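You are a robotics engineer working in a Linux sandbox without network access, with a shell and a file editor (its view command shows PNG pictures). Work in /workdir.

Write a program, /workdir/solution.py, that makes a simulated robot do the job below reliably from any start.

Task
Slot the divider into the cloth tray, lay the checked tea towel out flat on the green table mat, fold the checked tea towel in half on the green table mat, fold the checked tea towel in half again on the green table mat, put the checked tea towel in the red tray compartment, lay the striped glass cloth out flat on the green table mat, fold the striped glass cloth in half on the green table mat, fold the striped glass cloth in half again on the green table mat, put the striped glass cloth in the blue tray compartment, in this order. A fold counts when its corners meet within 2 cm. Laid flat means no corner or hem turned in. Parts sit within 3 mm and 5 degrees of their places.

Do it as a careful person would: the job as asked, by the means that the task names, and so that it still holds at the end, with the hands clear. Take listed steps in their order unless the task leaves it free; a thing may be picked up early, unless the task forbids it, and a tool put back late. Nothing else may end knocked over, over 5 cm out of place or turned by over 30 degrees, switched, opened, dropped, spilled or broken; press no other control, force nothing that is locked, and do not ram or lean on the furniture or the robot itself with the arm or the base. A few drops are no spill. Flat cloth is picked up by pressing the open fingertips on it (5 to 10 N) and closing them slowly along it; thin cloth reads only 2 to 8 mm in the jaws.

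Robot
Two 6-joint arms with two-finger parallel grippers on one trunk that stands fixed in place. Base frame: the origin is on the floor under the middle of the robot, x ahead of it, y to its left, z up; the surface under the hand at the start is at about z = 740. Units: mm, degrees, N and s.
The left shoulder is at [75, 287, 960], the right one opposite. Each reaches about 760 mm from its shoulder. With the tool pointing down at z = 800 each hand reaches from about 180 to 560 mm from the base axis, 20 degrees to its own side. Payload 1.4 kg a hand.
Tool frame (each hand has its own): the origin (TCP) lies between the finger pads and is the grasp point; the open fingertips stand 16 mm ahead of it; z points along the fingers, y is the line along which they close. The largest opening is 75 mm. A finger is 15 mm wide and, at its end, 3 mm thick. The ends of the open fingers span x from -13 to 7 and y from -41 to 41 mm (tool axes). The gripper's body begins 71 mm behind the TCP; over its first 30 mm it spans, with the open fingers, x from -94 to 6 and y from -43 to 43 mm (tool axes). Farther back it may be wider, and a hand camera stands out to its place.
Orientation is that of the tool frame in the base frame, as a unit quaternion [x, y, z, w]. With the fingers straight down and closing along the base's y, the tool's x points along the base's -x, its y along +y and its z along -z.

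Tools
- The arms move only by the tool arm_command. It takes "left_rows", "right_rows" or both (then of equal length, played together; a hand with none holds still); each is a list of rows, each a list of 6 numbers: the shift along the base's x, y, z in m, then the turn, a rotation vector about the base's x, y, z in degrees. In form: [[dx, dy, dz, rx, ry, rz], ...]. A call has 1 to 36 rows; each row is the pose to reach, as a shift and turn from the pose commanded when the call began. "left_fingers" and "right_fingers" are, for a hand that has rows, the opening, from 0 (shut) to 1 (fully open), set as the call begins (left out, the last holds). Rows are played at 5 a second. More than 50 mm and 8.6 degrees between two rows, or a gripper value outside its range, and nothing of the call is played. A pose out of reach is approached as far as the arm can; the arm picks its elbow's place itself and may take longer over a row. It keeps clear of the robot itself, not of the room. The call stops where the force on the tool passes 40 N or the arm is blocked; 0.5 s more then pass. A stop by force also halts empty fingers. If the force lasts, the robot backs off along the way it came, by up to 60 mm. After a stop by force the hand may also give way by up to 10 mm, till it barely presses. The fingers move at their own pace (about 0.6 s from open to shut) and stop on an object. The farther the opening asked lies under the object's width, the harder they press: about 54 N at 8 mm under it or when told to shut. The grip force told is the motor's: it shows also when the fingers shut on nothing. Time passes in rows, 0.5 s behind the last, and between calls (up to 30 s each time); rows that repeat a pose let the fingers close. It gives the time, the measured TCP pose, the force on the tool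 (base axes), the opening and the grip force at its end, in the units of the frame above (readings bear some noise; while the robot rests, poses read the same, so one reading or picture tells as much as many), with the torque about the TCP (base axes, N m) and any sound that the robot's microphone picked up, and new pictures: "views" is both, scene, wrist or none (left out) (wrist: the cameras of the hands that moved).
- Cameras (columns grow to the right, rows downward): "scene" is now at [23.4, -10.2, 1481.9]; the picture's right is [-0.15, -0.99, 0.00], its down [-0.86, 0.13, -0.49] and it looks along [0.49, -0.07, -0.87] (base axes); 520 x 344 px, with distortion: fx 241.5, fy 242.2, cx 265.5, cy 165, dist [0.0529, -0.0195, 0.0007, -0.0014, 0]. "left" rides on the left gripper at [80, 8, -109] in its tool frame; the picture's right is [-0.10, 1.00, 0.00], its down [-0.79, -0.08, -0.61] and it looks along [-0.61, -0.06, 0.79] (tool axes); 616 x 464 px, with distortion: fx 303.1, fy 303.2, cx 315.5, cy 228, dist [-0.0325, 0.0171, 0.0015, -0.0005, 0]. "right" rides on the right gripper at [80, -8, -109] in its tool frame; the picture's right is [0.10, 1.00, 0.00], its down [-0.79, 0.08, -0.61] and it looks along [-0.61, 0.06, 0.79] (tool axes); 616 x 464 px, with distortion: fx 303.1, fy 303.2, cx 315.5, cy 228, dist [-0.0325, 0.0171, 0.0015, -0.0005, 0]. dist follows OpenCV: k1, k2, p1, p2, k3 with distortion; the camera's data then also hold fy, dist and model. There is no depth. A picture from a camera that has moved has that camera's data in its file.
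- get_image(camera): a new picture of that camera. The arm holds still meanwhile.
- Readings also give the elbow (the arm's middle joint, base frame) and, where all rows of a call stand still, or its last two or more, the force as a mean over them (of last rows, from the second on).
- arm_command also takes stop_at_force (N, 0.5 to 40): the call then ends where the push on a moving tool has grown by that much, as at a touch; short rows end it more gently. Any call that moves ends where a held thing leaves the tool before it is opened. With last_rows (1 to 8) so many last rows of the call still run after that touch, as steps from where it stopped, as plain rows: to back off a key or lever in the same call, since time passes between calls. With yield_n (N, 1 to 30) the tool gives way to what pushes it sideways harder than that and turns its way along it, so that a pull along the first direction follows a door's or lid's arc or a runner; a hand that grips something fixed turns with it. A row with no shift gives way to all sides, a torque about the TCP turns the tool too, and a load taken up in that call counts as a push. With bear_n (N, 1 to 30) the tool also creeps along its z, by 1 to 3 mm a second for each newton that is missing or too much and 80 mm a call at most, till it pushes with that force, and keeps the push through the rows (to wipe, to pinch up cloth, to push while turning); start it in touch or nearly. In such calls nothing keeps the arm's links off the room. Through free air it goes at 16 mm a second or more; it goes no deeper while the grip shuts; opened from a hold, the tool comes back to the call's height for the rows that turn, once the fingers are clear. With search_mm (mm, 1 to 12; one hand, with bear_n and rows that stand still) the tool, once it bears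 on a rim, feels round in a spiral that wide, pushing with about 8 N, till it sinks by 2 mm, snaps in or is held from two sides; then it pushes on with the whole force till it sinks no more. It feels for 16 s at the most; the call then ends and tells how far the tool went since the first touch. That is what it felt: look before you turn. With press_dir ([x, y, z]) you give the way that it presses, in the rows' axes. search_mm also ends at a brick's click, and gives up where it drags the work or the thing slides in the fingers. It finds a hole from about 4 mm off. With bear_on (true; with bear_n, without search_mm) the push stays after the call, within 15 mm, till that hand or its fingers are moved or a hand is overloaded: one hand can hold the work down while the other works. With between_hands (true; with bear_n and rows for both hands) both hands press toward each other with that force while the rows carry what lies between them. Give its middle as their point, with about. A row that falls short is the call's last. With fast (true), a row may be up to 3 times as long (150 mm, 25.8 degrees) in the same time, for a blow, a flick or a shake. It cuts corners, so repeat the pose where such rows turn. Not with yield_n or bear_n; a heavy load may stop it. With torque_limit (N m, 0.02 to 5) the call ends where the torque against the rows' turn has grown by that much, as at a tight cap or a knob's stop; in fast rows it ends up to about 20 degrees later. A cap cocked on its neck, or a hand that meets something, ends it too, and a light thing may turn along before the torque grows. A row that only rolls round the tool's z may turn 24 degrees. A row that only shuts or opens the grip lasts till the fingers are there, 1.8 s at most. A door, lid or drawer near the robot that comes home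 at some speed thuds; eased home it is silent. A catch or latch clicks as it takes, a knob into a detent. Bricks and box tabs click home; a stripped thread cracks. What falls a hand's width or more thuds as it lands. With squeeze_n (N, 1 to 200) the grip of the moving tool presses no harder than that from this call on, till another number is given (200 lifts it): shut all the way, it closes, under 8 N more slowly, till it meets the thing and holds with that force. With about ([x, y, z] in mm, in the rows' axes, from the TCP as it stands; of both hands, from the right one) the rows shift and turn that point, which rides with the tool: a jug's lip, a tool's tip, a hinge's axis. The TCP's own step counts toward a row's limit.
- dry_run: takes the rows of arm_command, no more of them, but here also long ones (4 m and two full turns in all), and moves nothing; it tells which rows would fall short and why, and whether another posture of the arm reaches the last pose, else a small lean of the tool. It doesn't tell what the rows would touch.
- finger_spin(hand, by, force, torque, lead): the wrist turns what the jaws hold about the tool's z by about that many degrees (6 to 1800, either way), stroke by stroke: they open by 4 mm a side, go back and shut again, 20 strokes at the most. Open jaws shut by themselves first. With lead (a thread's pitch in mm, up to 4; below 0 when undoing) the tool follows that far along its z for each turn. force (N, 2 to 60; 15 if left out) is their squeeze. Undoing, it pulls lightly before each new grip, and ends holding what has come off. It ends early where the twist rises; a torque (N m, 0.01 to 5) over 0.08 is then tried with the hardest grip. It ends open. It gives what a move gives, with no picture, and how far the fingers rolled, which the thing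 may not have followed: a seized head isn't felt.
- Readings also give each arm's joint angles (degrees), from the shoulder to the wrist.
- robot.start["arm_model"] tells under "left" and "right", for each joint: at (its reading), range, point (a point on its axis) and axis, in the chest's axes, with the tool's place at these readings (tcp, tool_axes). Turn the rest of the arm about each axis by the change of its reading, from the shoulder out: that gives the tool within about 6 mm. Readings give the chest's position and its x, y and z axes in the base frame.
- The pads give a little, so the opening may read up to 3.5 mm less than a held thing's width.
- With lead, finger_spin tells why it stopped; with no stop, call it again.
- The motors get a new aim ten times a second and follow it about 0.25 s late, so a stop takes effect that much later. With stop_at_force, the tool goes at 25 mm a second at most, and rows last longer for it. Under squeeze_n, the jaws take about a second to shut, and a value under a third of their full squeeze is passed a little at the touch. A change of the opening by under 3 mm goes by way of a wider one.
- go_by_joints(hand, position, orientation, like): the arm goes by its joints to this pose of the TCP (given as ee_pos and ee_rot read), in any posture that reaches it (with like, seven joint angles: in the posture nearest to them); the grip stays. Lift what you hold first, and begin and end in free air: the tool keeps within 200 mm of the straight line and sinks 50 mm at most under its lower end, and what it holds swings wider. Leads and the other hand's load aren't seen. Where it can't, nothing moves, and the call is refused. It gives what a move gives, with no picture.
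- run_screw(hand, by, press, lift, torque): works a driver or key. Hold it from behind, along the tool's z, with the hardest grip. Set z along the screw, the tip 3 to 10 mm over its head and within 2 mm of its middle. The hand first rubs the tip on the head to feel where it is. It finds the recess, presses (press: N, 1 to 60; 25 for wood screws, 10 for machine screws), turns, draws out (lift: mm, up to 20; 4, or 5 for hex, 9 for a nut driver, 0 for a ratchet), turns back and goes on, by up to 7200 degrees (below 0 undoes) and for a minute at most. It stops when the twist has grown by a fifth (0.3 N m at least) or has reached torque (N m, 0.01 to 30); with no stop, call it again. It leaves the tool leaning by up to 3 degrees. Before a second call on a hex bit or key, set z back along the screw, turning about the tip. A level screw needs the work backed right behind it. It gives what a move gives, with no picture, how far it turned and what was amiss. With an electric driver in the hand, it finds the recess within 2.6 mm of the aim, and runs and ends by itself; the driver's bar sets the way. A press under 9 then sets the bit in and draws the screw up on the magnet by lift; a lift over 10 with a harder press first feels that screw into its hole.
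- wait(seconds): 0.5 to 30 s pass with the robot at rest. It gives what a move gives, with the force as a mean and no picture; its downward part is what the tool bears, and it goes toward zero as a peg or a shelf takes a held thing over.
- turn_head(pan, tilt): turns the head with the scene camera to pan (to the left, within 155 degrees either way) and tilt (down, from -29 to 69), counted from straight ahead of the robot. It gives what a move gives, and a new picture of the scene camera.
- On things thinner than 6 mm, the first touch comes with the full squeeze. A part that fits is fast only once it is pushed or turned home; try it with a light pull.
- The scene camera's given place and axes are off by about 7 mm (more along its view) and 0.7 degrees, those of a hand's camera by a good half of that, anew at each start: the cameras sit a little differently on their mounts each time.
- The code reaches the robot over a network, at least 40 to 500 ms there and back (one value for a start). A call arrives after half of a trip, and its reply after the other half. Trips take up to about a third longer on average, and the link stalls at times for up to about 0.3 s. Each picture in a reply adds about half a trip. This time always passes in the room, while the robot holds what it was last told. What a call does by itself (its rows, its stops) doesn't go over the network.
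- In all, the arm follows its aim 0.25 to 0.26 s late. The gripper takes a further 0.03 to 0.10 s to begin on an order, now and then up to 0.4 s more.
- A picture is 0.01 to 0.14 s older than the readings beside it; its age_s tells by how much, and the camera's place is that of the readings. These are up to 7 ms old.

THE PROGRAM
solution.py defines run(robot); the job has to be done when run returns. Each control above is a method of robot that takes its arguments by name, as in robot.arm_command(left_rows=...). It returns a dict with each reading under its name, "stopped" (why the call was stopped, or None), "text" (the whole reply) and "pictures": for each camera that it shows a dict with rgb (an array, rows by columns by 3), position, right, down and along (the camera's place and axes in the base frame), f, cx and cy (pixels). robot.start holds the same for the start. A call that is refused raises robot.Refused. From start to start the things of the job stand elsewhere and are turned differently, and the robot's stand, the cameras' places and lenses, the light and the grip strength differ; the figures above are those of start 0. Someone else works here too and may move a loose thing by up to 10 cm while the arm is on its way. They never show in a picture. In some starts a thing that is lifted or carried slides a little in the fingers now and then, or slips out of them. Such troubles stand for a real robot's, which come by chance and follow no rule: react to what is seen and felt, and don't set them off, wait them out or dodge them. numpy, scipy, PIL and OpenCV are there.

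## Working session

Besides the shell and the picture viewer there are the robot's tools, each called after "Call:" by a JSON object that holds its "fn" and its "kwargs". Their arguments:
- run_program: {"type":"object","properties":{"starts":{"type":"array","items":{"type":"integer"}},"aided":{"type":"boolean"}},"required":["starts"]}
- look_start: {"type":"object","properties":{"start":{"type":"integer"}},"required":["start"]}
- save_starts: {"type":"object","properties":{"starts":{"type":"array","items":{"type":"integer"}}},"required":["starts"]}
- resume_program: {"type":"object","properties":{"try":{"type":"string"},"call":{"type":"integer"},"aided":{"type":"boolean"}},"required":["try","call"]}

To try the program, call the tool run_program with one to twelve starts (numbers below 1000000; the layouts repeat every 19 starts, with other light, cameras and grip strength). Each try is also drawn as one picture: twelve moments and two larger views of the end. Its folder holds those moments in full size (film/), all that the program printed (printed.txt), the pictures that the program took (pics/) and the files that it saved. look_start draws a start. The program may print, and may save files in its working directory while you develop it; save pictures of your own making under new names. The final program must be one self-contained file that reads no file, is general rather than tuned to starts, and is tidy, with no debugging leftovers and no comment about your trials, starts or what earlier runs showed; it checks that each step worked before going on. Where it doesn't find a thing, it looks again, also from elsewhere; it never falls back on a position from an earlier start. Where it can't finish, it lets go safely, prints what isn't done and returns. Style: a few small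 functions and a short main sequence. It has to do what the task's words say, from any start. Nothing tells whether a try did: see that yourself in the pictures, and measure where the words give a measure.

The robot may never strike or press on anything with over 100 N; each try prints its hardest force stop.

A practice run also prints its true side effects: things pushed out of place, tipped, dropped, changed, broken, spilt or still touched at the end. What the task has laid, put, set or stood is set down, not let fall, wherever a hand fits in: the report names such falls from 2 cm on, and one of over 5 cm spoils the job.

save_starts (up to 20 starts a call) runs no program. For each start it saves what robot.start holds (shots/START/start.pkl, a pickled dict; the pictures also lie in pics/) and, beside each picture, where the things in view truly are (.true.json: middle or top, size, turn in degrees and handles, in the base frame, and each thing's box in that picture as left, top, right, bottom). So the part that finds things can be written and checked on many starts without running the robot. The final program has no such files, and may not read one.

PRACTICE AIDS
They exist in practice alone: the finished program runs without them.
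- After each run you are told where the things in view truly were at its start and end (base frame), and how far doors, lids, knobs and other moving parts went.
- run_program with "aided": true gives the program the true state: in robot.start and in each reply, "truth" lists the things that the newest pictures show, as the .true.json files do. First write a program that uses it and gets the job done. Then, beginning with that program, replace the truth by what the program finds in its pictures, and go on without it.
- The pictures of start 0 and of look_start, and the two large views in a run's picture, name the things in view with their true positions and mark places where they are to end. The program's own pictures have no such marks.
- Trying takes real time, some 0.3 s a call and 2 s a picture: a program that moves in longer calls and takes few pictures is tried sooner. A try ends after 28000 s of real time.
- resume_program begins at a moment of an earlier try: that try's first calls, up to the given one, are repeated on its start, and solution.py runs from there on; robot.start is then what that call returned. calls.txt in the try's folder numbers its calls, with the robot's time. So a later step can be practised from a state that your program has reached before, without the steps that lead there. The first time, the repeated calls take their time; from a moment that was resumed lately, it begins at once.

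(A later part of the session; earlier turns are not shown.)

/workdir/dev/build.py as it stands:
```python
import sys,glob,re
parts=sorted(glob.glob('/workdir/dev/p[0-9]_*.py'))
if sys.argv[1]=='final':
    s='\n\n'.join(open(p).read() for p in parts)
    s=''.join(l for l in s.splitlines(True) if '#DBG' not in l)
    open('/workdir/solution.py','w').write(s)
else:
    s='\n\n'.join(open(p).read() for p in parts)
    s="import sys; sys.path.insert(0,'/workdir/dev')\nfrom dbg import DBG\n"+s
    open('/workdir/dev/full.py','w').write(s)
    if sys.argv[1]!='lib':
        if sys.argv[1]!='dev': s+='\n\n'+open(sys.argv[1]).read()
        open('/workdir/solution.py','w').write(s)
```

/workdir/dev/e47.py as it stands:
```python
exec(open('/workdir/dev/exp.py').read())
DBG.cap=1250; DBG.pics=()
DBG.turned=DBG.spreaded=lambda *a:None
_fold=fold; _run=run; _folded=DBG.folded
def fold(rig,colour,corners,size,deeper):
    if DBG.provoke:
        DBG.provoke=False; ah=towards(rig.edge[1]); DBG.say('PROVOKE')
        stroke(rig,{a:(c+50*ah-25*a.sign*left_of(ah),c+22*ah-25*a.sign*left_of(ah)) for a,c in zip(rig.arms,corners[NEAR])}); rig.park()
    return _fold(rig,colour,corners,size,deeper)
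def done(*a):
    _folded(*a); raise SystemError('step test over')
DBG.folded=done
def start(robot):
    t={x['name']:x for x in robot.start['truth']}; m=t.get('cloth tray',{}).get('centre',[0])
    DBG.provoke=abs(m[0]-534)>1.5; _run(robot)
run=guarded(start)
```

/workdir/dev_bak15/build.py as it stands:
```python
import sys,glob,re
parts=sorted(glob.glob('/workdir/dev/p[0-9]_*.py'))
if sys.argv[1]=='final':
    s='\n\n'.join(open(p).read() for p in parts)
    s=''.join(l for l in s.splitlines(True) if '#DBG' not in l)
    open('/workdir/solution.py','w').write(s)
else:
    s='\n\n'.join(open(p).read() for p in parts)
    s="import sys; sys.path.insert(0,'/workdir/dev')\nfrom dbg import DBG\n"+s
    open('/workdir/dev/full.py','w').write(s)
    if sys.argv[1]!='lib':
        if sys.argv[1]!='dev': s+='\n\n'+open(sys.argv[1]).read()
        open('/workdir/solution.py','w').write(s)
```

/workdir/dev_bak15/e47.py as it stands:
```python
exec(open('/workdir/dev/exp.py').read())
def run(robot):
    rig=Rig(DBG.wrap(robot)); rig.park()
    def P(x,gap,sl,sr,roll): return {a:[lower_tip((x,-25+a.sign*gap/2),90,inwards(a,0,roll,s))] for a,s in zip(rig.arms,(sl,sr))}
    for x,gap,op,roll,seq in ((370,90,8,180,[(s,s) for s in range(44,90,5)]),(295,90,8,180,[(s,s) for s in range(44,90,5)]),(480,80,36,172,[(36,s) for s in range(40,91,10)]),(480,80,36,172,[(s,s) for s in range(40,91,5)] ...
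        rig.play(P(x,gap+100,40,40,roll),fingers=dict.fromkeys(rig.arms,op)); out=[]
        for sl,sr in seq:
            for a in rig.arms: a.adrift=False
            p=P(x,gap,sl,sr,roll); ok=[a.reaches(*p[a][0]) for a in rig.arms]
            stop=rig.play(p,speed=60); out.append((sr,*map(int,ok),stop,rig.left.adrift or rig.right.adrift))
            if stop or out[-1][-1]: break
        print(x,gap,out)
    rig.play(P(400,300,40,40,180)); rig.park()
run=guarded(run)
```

Call:
{"fn": "run_program", "kwargs": {"starts": [317,302,324,325,326], "aided": true}}

```text
start 317: the program ran to its end; ended at 271 s after 146 calls; force stops 0; side effects: checked towel is still touched; picture: runs/094_start317/film.png
truly, at the start (base frame, mm): cloth tray middle [534.0, -419.0, 760.0], turned -91.0 degrees; tray divider middle [475.0, -267.0, 766.0], turned 0.0 degrees; checked tea towel middle [607.0, 301.0, 754.0]; green table mat top [575.0, -30.0, 741.0], turned -90.0 degrees; red tray compartment top [632.0, -420.0, 746.0], turned -91.0 degrees; striped glass cloth middle [398.0, 305.0, 750.0]; blue tray compartment top [436.0, -418.0, 746.0], turned -91.0 degrees; lemon curd jar middle [385.0, -660.0, 766.0], turned -90.0 degrees; plum jam jar middle [375.0, -755.0, 766.0], turned -90.0 degrees; shortbread box middle [505.0, -660.0, 756.0], turned 3.0 degrees; fudge box middle [490.0, -750.0, 755.0], turned -4.0 degrees
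truly, at the end (base frame, mm): cloth tray middle [534.0, -419.0, 760.0], turned -91.0 degrees; tray divider middle [534.0, -419.0, 772.0], turned -91.0 degrees; checked tea towel middle [451.0, 7.0, 752.0]; green table mat top [575.0, -30.0, 741.0], turned -90.0 degrees; red tray compartment top [632.0, -420.0, 746.0], turned -91.0 degrees; striped glass cloth middle [398.0, 303.0, 750.0]; blue tray compartment top [436.0, -418.0, 746.0], turned -91.0 degrees

start 302: the program ran to its end; ended at 294 s after 170 calls; force stops 0; side effects: checked towel is still touched; picture: runs/094_start302/film.png
truly, at the start (base frame, mm): cloth tray middle [505.0, -430.0, 760.0], turned -90.0 degrees; tray divider middle [423.0, -266.0, 766.0], turned -1.0 degrees; checked tea towel middle [607.0, 301.0, 754.0]; green table mat top [575.0, -30.0, 741.0], turned -90.0 degrees; red tray compartment top [603.0, -430.0, 746.0], turned -90.0 degrees; striped glass cloth middle [397.0, 305.0, 750.0]; blue tray compartment top [407.0, -430.0, 746.0], turned -90.0 degrees; lemon curd jar middle [385.0, -660.0, 766.0], turned -90.0 degrees; plum jam jar middle [375.0, -755.0, 766.0], turned -90.0 degrees; shortbread box middle [505.0, -660.0, 756.0], turned 3.0 degrees; fudge box middle [490.0, -750.0, 755.0], turned -4.0 degrees; brown carton left bottom flap middle [400.0, -905.0, 748.0], turned to 0.0 degrees (shut 90.0, open 0.0)
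truly, at the end (base frame, mm): cloth tray middle [505.0, -430.0, 760.0], turned -90.0 degrees; tray divider middle [505.0, -429.0, 772.0], turned -90.0 degrees; checked tea towel middle [434.0, 7.0, 747.0]; green table mat top [575.0, -30.0, 741.0], turned -90.0 degrees; red tray compartment top [603.0, -430.0, 746.0], turned -90.0 degrees; striped glass cloth middle [392.0, 289.0, 749.0]; blue tray compartment top [407.0, -430.0, 746.0], turned -90.0 degrees
truly, parts that move: brown carton left bottom flap turns from 90 (shut) to 0 (open) degrees: 0 at the start, 0 to 0 on the way, 0 at the end
insert_divider: the divider's end rests on the rim

start 324: the program ran to its end; ended at 252 s after 152 calls; force stops 0; side effects: checked towel is still touched; picture: runs/094_start324/film.png
truly, at the start (base frame, mm): cloth tray middle [502.0, -422.0, 760.0], turned -91.0 degrees; tray divider middle [465.0, -266.0, 766.0], turned -3.0 degrees; checked tea towel middle [607.0, 301.0, 754.0]; green table mat top [575.0, -30.0, 741.0], turned -90.0 degrees; red tray compartment top [600.0, -423.0, 746.0], turned -91.0 degrees; striped glass cloth middle [398.0, 305.0, 750.0]; blue tray compartment top [404.0, -420.0, 746.0], turned -91.0 degrees; lemon curd jar middle [385.0, -660.0, 766.0], turned -90.0 degrees; plum jam jar middle [375.0, -755.0, 766.0], turned -90.0 degrees; shortbread box middle [505.0, -660.0, 756.0], turned 3.0 degrees; fudge box middle [490.0, -750.0, 755.0], turned -4.0 degrees
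truly, at the end (base frame, mm): cloth tray middle [502.0, -422.0, 760.0], turned -91.0 degrees; tray divider middle [502.0, -421.0, 772.0], turned -91.0 degrees; checked tea towel middle [443.0, -4.0, 746.0]; green table mat top [575.0, -30.0, 741.0], turned -90.0 degrees; red tray compartment top [600.0, -423.0, 746.0], turned -91.0 degrees; striped glass cloth middle [396.0, 296.0, 750.0]; blue tray compartment top [404.0, -420.0, 746.0], turned -91.0 degrees

start 325: the program ran to its end; ended at 271 s after 160 calls; force stops 0; side effects: none; picture: runs/094_start325/film.png
truly, at the start (base frame, mm): cloth tray middle [505.0, -430.0, 760.0], turned -90.0 degrees; tray divider middle [456.0, -264.0, 766.0], turned 2.0 degrees; checked tea towel middle [607.0, 301.0, 754.0]; green table mat top [575.0, -30.0, 741.0], turned -90.0 degrees; red tray compartment top [603.0, -430.0, 746.0], turned -90.0 degrees; striped glass cloth middle [398.0, 305.0, 750.0]; blue tray compartment top [407.0, -430.0, 746.0], turned -90.0 degrees; lemon curd jar middle [385.0, -660.0, 766.0], turned -90.0 degrees; plum jam jar middle [375.0, -755.0, 766.0], turned -90.0 degrees; shortbread box middle [505.0, -660.0, 756.0], turned 3.0 degrees; fudge box middle [490.0, -750.0, 755.0], turned -4.0 degrees
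truly, at the end (base frame, mm): cloth tray middle [505.0, -430.0, 760.0], turned -90.0 degrees; tray divider middle [504.0, -429.0, 772.0], turned -90.0 degrees; checked tea towel middle [435.0, -10.0, 741.0]; green table mat top [575.0, -30.0, 741.0], turned -90.0 degrees; red tray compartment top [603.0, -430.0, 746.0], turned -90.0 degrees; striped glass cloth middle [398.0, 302.0, 750.0]; blue tray compartment top [407.0, -430.0, 746.0], turned -90.0 degrees

start 326: the program ran to its end; ended at 291 s after 177 calls; force stops 0; side effects: checked towel is still touched; picture: runs/094_start326/film.png
truly, at the start (base frame, mm): cloth tray middle [505.0, -430.0, 760.0], turned -90.0 degrees; tray divider middle [501.0, -266.0, 766.0], turned -2.0 degrees; checked tea towel middle [607.0, 301.0, 754.0]; green table mat top [575.0, -30.0, 741.0], turned -90.0 degrees; red tray compartment top [603.0, -430.0, 746.0], turned -90.0 degrees; striped glass cloth middle [397.0, 305.0, 750.0]; blue tray compartment top [407.0, -430.0, 746.0], turned -90.0 degrees; lemon curd jar middle [385.0, -660.0, 766.0], turned -90.0 degrees; plum jam jar middle [375.0, -755.0, 766.0], turned -90.0 degrees; shortbread box middle [505.0, -660.0, 756.0], turned 3.0 degrees; fudge box middle [490.0, -750.0, 755.0], turned -4.0 degrees
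truly, at the end (base frame, mm): cloth tray middle [505.0, -430.0, 760.0], turned -90.0 degrees; tray divider middle [505.0, -429.0, 772.0], turned -90.0 degrees; checked tea towel middle [444.0, -5.0, 746.0]; green table mat top [575.0, -30.0, 741.0], turned -90.0 degrees; red tray compartment top [603.0, -430.0, 746.0], turned -90.0 degrees; striped glass cloth middle [399.0, 303.0, 750.0]; blue tray compartment top [407.0, -430.0, 746.0], turned -90.0 degrees
```

```bash
cd /workdir; cp final_B.py solution.py; for s in 317 302 324 325 326; do echo "=== $s"; f=$(ls runs/094_start$s/*.txt runs/094_start$s/*.log 2>/dev/null | grep -v calls); for x in $f; do tail -22 $x | cut -c1-220; done; done; python3 dev/sheet.py 094 hcl:0:.9 hcr:0:.9
```

```text
=== 317
[146 271s]   . scoop |l [302.1 138.6 815.7] e[-0.1  0.4 -1.4] Fz1 w1.9 t6.8 |r [ 306.8 -127.7  816.9] e[ 0.8  0.4 -0. ] Fz-1 w1.8 t-11.0 
[146 271s] SP [29.   1.  58.5  1.9] [30.   0.7 59.8  1.8]
[146 271s] CRASH ~~~^^^^^^^^^^^^
  File "solution.py", line 1346, in fold_at_edge
    return fold(rig, colour, corners, size, deeper)
  File "solution.py", line 1501, in fold
    return _fold(rig,colour,corners,size,deeper)
  File "solution.py", line 1204, in fold
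    scoop(rig, starts)
    ~~~~~^^^^^^^^^^^^^
  File "solution.py", line 1155, in scoop
    go((30, 0, 60, 0, 35), speed=80, hold=1)
    ~~^^^^^^^^^^^^^^^^^^^^^^^^^^^^^^^^^^^^^^
  File "solution.py", line 1137, in go
    DBG.scooped(rig, spots)  #DBG
    ~~~~~~~~~~~^^^^^^^^^^^^
  File "<string>", line 71, in scooped
    return _nx.concatenate(arrs, 1, dtype=dtype, casting=casting)
           ~~~~~~~~~~~~~~~^^^^^^^^^^^^^^^^^^^^^^^^^^^^^^^^^^^^^^^
ValueError: need at least one array to concatenate

=== 302
[170 294s]   . scoop |l [301.2 142.2 815.1] e[-1.8  0.5 -1.8] Fz-2 w2.7 t10.9 |r [ 306.5 -127.6  815.1] e[-1.5 -0.3 -1.9] Fz-1 w0.0 t-10.5 
[170 294s] SP [26.9  1.1 57.9  2.7] [28.4  0.2 58.1  0. ]
[170 294s] CRASH ~~~^^^^^^^^^^^^
  File "solution.py", line 1346, in fold_at_edge
    return fold(rig, colour, corners, size, deeper)
  File "solution.py", line 1501, in fold
    return _fold(rig,colour,corners,size,deeper)
  File "solution.py", line 1204, in fold
    scoop(rig, starts)
    ~~~~~^^^^^^^^^^^^^
  File "solution.py", line 1155, in scoop
    go((30, 0, 60, 0, 35), speed=80, hold=1)
    ~~^^^^^^^^^^^^^^^^^^^^^^^^^^^^^^^^^^^^^^
  File "solution.py", line 1137, in go
    DBG.scooped(rig, spots)  #DBG
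    ~~~~~~~~~~~^^^^^^^^^^^^
  File "<string>", line 71, in scooped
    return _nx.concatenate(arrs, 1, dtype=dtype, casting=casting)
           ~~~~~~~~~~~~~~~^^^^^^^^^^^^^^^^^^^^^^^^^^^^^^^^^^^^^^^
ValueError: need at least one array to concatenate

insert_divider: the divider's end rests on the rim
=== 324
[152 251s]   . scoop |l [296.2 141.8 815. ] e[-1.8  0.2 -2. ] Fz-1 w0.0 t10.4 |r [ 298.4 -122.2  816.7] e[-0.6  1.4 -0.3] Fz-2 w2.0 t-10.9 
[152 251s] SP [28.1  0.3 58.   0. ] [28.4  1.2 59.5  2. ]
[152 251s] CRASH ~~~^^^^^^^^^^^^
  File "solution.py", line 1346, in fold_at_edge
    return fold(rig, colour, corners, size, deeper)
  File "solution.py", line 1501, in fold
    return _fold(rig,colour,corners,size,deeper)
  File "solution.py", line 1204, in fold
    scoop(rig, starts)
    ~~~~~^^^^^^^^^^^^^
  File "solution.py", line 1155, in scoop
    go((30, 0, 60, 0, 35), speed=80, hold=1)
    ~~^^^^^^^^^^^^^^^^^^^^^^^^^^^^^^^^^^^^^^
  File "solution.py", line 1137, in go
    DBG.scooped(rig, spots)  #DBG
    ~~~~~~~~~~~^^^^^^^^^^^^
  File "<string>", line 71, in scooped
    return _nx.concatenate(arrs, 1, dtype=dtype, casting=casting)
           ~~~~~~~~~~~~~~~^^^^^^^^^^^^^^^^^^^^^^^^^^^^^^^^^^^^^^^
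ValueError: need at least one array to concatenate

=== 325
[160 271s]     ! ['stopped in row 3 (right hand): the held thing left the tool; the commanded pose is now the measured one']
[160 271s] SP [ 7.4  1.9 20.4  0. ] [ 5.2 -1.  20.6  0. ]
[160 271s] CRASH ~~~^^^^^^^^^^^^
  File "solution.py", line 1346, in fold_at_edge
    return fold(rig, colour, corners, size, deeper)
  File "solution.py", line 1501, in fold
    return _fold(rig,colour,corners,size,deeper)
  File "solution.py", line 1204, in fold
    scoop(rig, starts)
    ~~~~~^^^^^^^^^^^^^
  File "solution.py", line 1155, in scoop
    go((30, 0, 60, 0, 35), speed=80, hold=1)
    ~~^^^^^^^^^^^^^^^^^^^^^^^^^^^^^^^^^^^^^^
  File "solution.py", line 1137, in go
    DBG.scooped(rig, spots)  #DBG
    ~~~~~~~~~~~^^^^^^^^^^^^
  File "<string>", line 71, in scooped
    return _nx.concatenate(arrs, 1, dtype=dtype, casting=casting)
           ~~~~~~~~~~~~~~~^^^^^^^^^^^^^^^^^^^^^^^^^^^^^^^^^^^^^^^
ValueError: need at least one array to concatenate

=== 326
[177 291s]   . scoop |l [295.2 134.7 816.5] e[-2.7  0.2 -0.4] Fz-1 w0.0 t10.8 |r [ 303.3 -133.6  815.3] e[ 1.4  0.4 -1.6] Fz-1 w2.6 t-11.2 
[177 291s] SP [27.3  0.6 59.5  0. ] [30.3  0.4 58.1  2.6]
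[177 291s] CRASH ~~~^^^^^^^^^^^^
  File "solution.py", line 1346, in fold_at_edge
    return fold(rig, colour, corners, size, deeper)
  File "solution.py", line 1501, in fold
    return _fold(rig,colour,corners,size,deeper)
  File "solution.py", line 1204, in fold
    scoop(rig, starts)
    ~~~~~^^^^^^^^^^^^^
  File "solution.py", line 1155, in scoop
    go((30, 0, 60, 0, 35), speed=80, hold=1)
    ~~^^^^^^^^^^^^^^^^^^^^^^^^^^^^^^^^^^^^^^
  File "solution.py", line 1137, in go
    DBG.scooped(rig, spots)  #DBG
    ~~~~~~~~~~~^^^^^^^^^^^^
  File "<string>", line 71, in scooped
    return _nx.concatenate(arrs, 1, dtype=dtype, casting=casting)
           ~~~~~~~~~~~~~~~^^^^^^^^^^^^^^^^^^^^^^^^^^^^^^^^^^^^^^^
ValueError: need at least one array to concatenate

Traceback (most recent call last):
  File "/workdir/dev/sheet.py", line 17, in <module>
    H=[max([c[i].shape[0] for _,c in cols if c[i] is not None]+[1]) for i in range(len(cols[0][1]))]; W=max(i.shape[1] for _,c in cols for i in c if i is not None)
                                                                                       ~~~~^^^
IndexError: list index out of range
```

```bash
cd /workdir; grep -n "pics" dev/exp.py dev/dbg.py | cut -c1-200; tail -45 final_C.py
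```

```text
dev/exp.py:64:DBG.sc=[]; DBG.pics=(1,3)
dev/exp.py:66:    k=len(DBG.sc); DBG.sc.append(np.vstack([rig.look(x).rgb[70:270,205:425] for x in spots]) if k in DBG.pics else None)
    rig.park(wide=True)
    tray = search(rig, lambda view: spot_tray(view, rig.mat_yaw, free), "tray", rig.right)
    place, yaw = (tray[0] + tray[1][:, 0] * FLOOR_AT[colour])[:2], heading(tray[1][:, 0])
    for opening, least in ((60 if shape.area > 25000 else 52, 2.6), (64, 2.6), (64, 0.5)):
        if abs((shape.middle - place) @ towards(yaw)) > 25 or (shape.middle - place) @ towards(yaw + 90) < 270:
            attempt(rig, slide, (shape.corners.mean(0), yaw_of(shape.corners)), (place + 300 * towards(yaw + 90), yaw))
            shape = see(rig, colour)
        if attempt(rig, draw_in, shape, place, yaw, opening, least):
            break
        shape = see(rig, colour)
    else:
        raise Trouble("it cannot be taken up")
    if not covered(close_look(rig, rig.right, place + 40 * towards(yaw + 70), 290), place):
        raise Trouble("it has not reached its compartment")
    for _ in range(4):
        rig.park(wide=True)
        rest = overhang(rig.look(), place, yaw, colour)
        if rest is None:
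            return
        attempt(rig, stroke, {rig.right: (place + 50 * unit(rest - place), place + 10 * unit(rest - place))})
    raise Trouble("it is not all in its compartment")


def run(robot):
    rig, left_to_do = Rig(robot), ["the divider", "the checked tea towel", "the striped glass cloth"]
    try:
        rig.park(wide=True)
        find_mat(rig)
        for arm in rig.arms:
            calibrate(rig, arm)
            rig.park(wide=True)
        find_edge(rig)
        rig.park(wide=True)
        slot_divider(rig)
        left_to_do.pop(0)
        for size, free in (((300, 400), ("red", "blue")), ((280, 280), ("blue",))):
            shape, even = fold_twice(rig, free[0], size)
            if not even:
                print(f"Not done well: the second fold of {left_to_do[0]} is uneven.")
            put_away(rig, free[0], shape, free)
            left_to_do.pop(0)
    except (Trouble, Mishap) as trouble:
        let_go(rig)
        print(f"Not done: {', '.join(left_to_do)} ({trouble}).")
    rig.park(wide=True)
```

```bash
cd /workdir; sed -i "s/DBG.cap=1250; DBG.pics=()/DBG.cap=1080; DBG.pics=(1,); slot_divider=lambda rig:None/" dev/e47.py && python3 dev/build.py dev/e47.py; sed -n 64,73p dev/exp.py | cut -c1-220
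```

```text
DBG.sc=[]; DBG.pics=(1,3)
def scooped(rig,spots):
    k=len(DBG.sc); DBG.sc.append(np.vstack([rig.look(x).rgb[70:270,205:425] for x in spots]) if k in DBG.pics else None)
    out=[]
    for x in spots:
        p,ax=x.pose; t=p+ax@TIP-ax[:,1]*np.sign(ax[2,1])*x.width/2; out.append(np.r_[t[:2]-spots[x],t[2]-741,x.width])
    DBG.say('SP',*out)
    if k==6: DBG.img('scoop',np.hstack([i for i in DBG.sc if i is not None])); DBG.sc=[]
def landed(rig):
    DBG.say('LAND',*[f'{x.pose[0]-x.aim[0]} {x.width}' for x in rig.arms])
```

Call:
{"fn": "run_program", "kwargs": {"starts": [324,326,302,325], "aided": true}}

```text
start 324: the program ran to its end; ended at 594 s after 309 calls; force stops 3, the hardest at 40 N; side effects: checked towel is still touched; picture: runs/095_start324/film.png
truly, at the start (base frame, mm): cloth tray middle [502.0, -422.0, 760.0], turned -91.0 degrees; tray divider middle [465.0, -266.0, 766.0], turned -3.0 degrees; checked tea towel middle [607.0, 301.0, 754.0]; green table mat top [575.0, -30.0, 741.0], turned -90.0 degrees; red tray compartment top [600.0, -423.0, 746.0], turned -91.0 degrees; striped glass cloth middle [398.0, 305.0, 750.0]; blue tray compartment top [404.0, -420.0, 746.0], turned -91.0 degrees; lemon curd jar middle [385.0, -660.0, 766.0], turned -90.0 degrees; plum jam jar middle [375.0, -755.0, 766.0], turned -90.0 degrees; shortbread box middle [505.0, -660.0, 756.0], turned 3.0 degrees; fudge box middle [490.0, -750.0, 755.0], turned -4.0 degrees
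truly, at the end (base frame, mm): cloth tray middle [502.0, -422.0, 760.0], turned -91.0 degrees; tray divider middle [412.0, -248.0, 748.0], turned 11.0 degrees; checked tea towel middle [478.0, -37.0, 744.0]; green table mat top [575.0, -30.0, 741.0], turned -90.0 degrees; striped glass cloth middle [398.0, 300.0, 750.0]; blue tray compartment top [404.0, -421.0, 746.0], turned -91.0 degrees
fold_at_edge: a corner has slipped
smooth: stopped in row 6 (left hand): the force on the tool passed its limit at 40 N (the readings are from after the stop); the commanded pose is now the measured one
hang: stopped in row 16 (left hand): the arm was blocked (arm near the other arm); the commanded pose is now the measured one
smooth: stopped in row 11 (right hand): the force on the tool passed its limit at 40 N (the readings are from after the stop); the commanded pose is now the measured one

start 326: the program ran to its end; ended at 234 s after 147 calls; force stops 0; side effects: none; picture: runs/095_start326/film.png
truly, at the start (base frame, mm): cloth tray middle [505.0, -430.0, 760.0], turned -90.0 degrees; tray divider middle [501.0, -266.0, 766.0], turned -2.0 degrees; checked tea towel middle [607.0, 301.0, 754.0]; green table mat top [575.0, -30.0, 741.0], turned -90.0 degrees; red tray compartment top [603.0, -430.0, 746.0], turned -90.0 degrees; striped glass cloth middle [397.0, 305.0, 750.0]; blue tray compartment top [407.0, -430.0, 746.0], turned -90.0 degrees; lemon curd jar middle [385.0, -660.0, 766.0], turned -90.0 degrees; plum jam jar middle [375.0, -755.0, 766.0], turned -90.0 degrees; shortbread box middle [505.0, -660.0, 756.0], turned 3.0 degrees; fudge box middle [490.0, -750.0, 755.0], turned -4.0 degrees
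truly, at the end (base frame, mm): cloth tray middle [505.0, -430.0, 760.0], turned -90.0 degrees; tray divider middle [501.0, -266.0, 766.0], turned -2.0 degrees; checked tea towel middle [439.0, -11.0, 744.0]; green table mat top [575.0, -30.0, 741.0], turned -90.0 degrees; red tray compartment top [603.0, -430.0, 746.0], turned -90.0 degrees; striped glass cloth middle [398.0, 304.0, 750.0]; blue tray compartment top [407.0, -430.0, 746.0], turned -90.0 degrees; lemon curd jar middle [385.0, -660.0, 766.0], turned -90.0 degrees; shortbread box middle [505.0, -660.0, 756.0], turned 3.0 degrees; plum jam jar middle [375.0, -755.0, 766.0], turned -90.0 degrees

start 302: the program ran to its end; ended at 398 s after 222 calls; force stops 0; side effects: none; picture: runs/095_start302/film.png
truly, at the start (base frame, mm): cloth tray middle [505.0, -430.0, 760.0], turned -90.0 degrees; tray divider middle [423.0, -266.0, 766.0], turned -1.0 degrees; checked tea towel middle [607.0, 301.0, 754.0]; green table mat top [575.0, -30.0, 741.0], turned -90.0 degrees; red tray compartment top [603.0, -430.0, 746.0], turned -90.0 degrees; striped glass cloth middle [397.0, 305.0, 750.0]; blue tray compartment top [407.0, -430.0, 746.0], turned -90.0 degrees; lemon curd jar middle [385.0, -660.0, 766.0], turned -90.0 degrees; plum jam jar middle [375.0, -755.0, 766.0], turned -90.0 degrees; shortbread box middle [505.0, -660.0, 756.0], turned 3.0 degrees; fudge box middle [490.0, -750.0, 755.0], turned -4.0 degrees; brown carton left bottom flap middle [400.0, -905.0, 748.0], turned to 0.0 degrees (shut 90.0, open 0.0)
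truly, at the end (base frame, mm): cloth tray middle [505.0, -430.0, 760.0], turned -90.0 degrees; tray divider middle [470.0, -266.0, 748.0], turned 5.0 degrees; checked tea towel middle [466.0, 11.0, 744.0]; green table mat top [575.0, -30.0, 741.0], turned -90.0 degrees; red tray compartment top [603.0, -430.0, 746.0], turned -90.0 degrees; striped glass cloth middle [399.0, 303.0, 750.0]; blue tray compartment top [407.0, -430.0, 746.0], turned -90.0 degrees; lemon curd jar middle [385.0, -660.0, 766.0], turned -90.0 degrees; shortbread box middle [505.0, -660.0, 756.0], turned 3.0 degrees; plum jam jar middle [375.0, -755.0, 766.0], turned -90.0 degrees
truly, parts that move: brown carton left bottom flap turns from 90 (shut) to 0 (open) degrees: 0 at the start, 0 to 0 on the way, 0 at the end
fold_at_edge: a corner has slipped

start 325: the program ran to its end; ended at 246 s after 148 calls; force stops 0; side effects: none; picture: runs/095_start325/film.png
truly, at the start (base frame, mm): cloth tray middle [505.0, -430.0, 760.0], turned -90.0 degrees; tray divider middle [456.0, -264.0, 766.0], turned 2.0 degrees; checked tea towel middle [607.0, 301.0, 754.0]; green table mat top [575.0, -30.0, 741.0], turned -90.0 degrees; red tray compartment top [603.0, -430.0, 746.0], turned -90.0 degrees; striped glass cloth middle [398.0, 305.0, 750.0]; blue tray compartment top [407.0, -430.0, 746.0], turned -90.0 degrees; lemon curd jar middle [385.0, -660.0, 766.0], turned -90.0 degrees; plum jam jar middle [375.0, -755.0, 766.0], turned -90.0 degrees; shortbread box middle [505.0, -660.0, 756.0], turned 3.0 degrees; fudge box middle [490.0, -750.0, 755.0], turned -4.0 degrees
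truly, at the end (base frame, mm): cloth tray middle [505.0, -430.0, 760.0], turned -90.0 degrees; tray divider middle [454.0, -229.0, 748.0], turned 0.0 degrees; checked tea towel middle [441.0, -24.0, 745.0]; green table mat top [575.0, -30.0, 741.0], turned -90.0 degrees; red tray compartment top [603.0, -430.0, 746.0], turned -90.0 degrees; striped glass cloth middle [398.0, 302.0, 750.0]; blue tray compartment top [407.0, -430.0, 746.0], turned -90.0 degrees; lemon curd jar middle [385.0, -660.0, 766.0], turned -90.0 degrees; shortbread box middle [505.0, -660.0, 756.0], turned 3.0 degrees
```

```bash
cd /workdir; cp final_B.py solution.py; pkill -f "date +%H%M" ; cmp final_B.py solution.py && echo same; grep -c DBG solution.py; python3 -c "import solution; print(solution.run)"
```

```text
same
0
<function run at 0x7f0ac80d2520>
```

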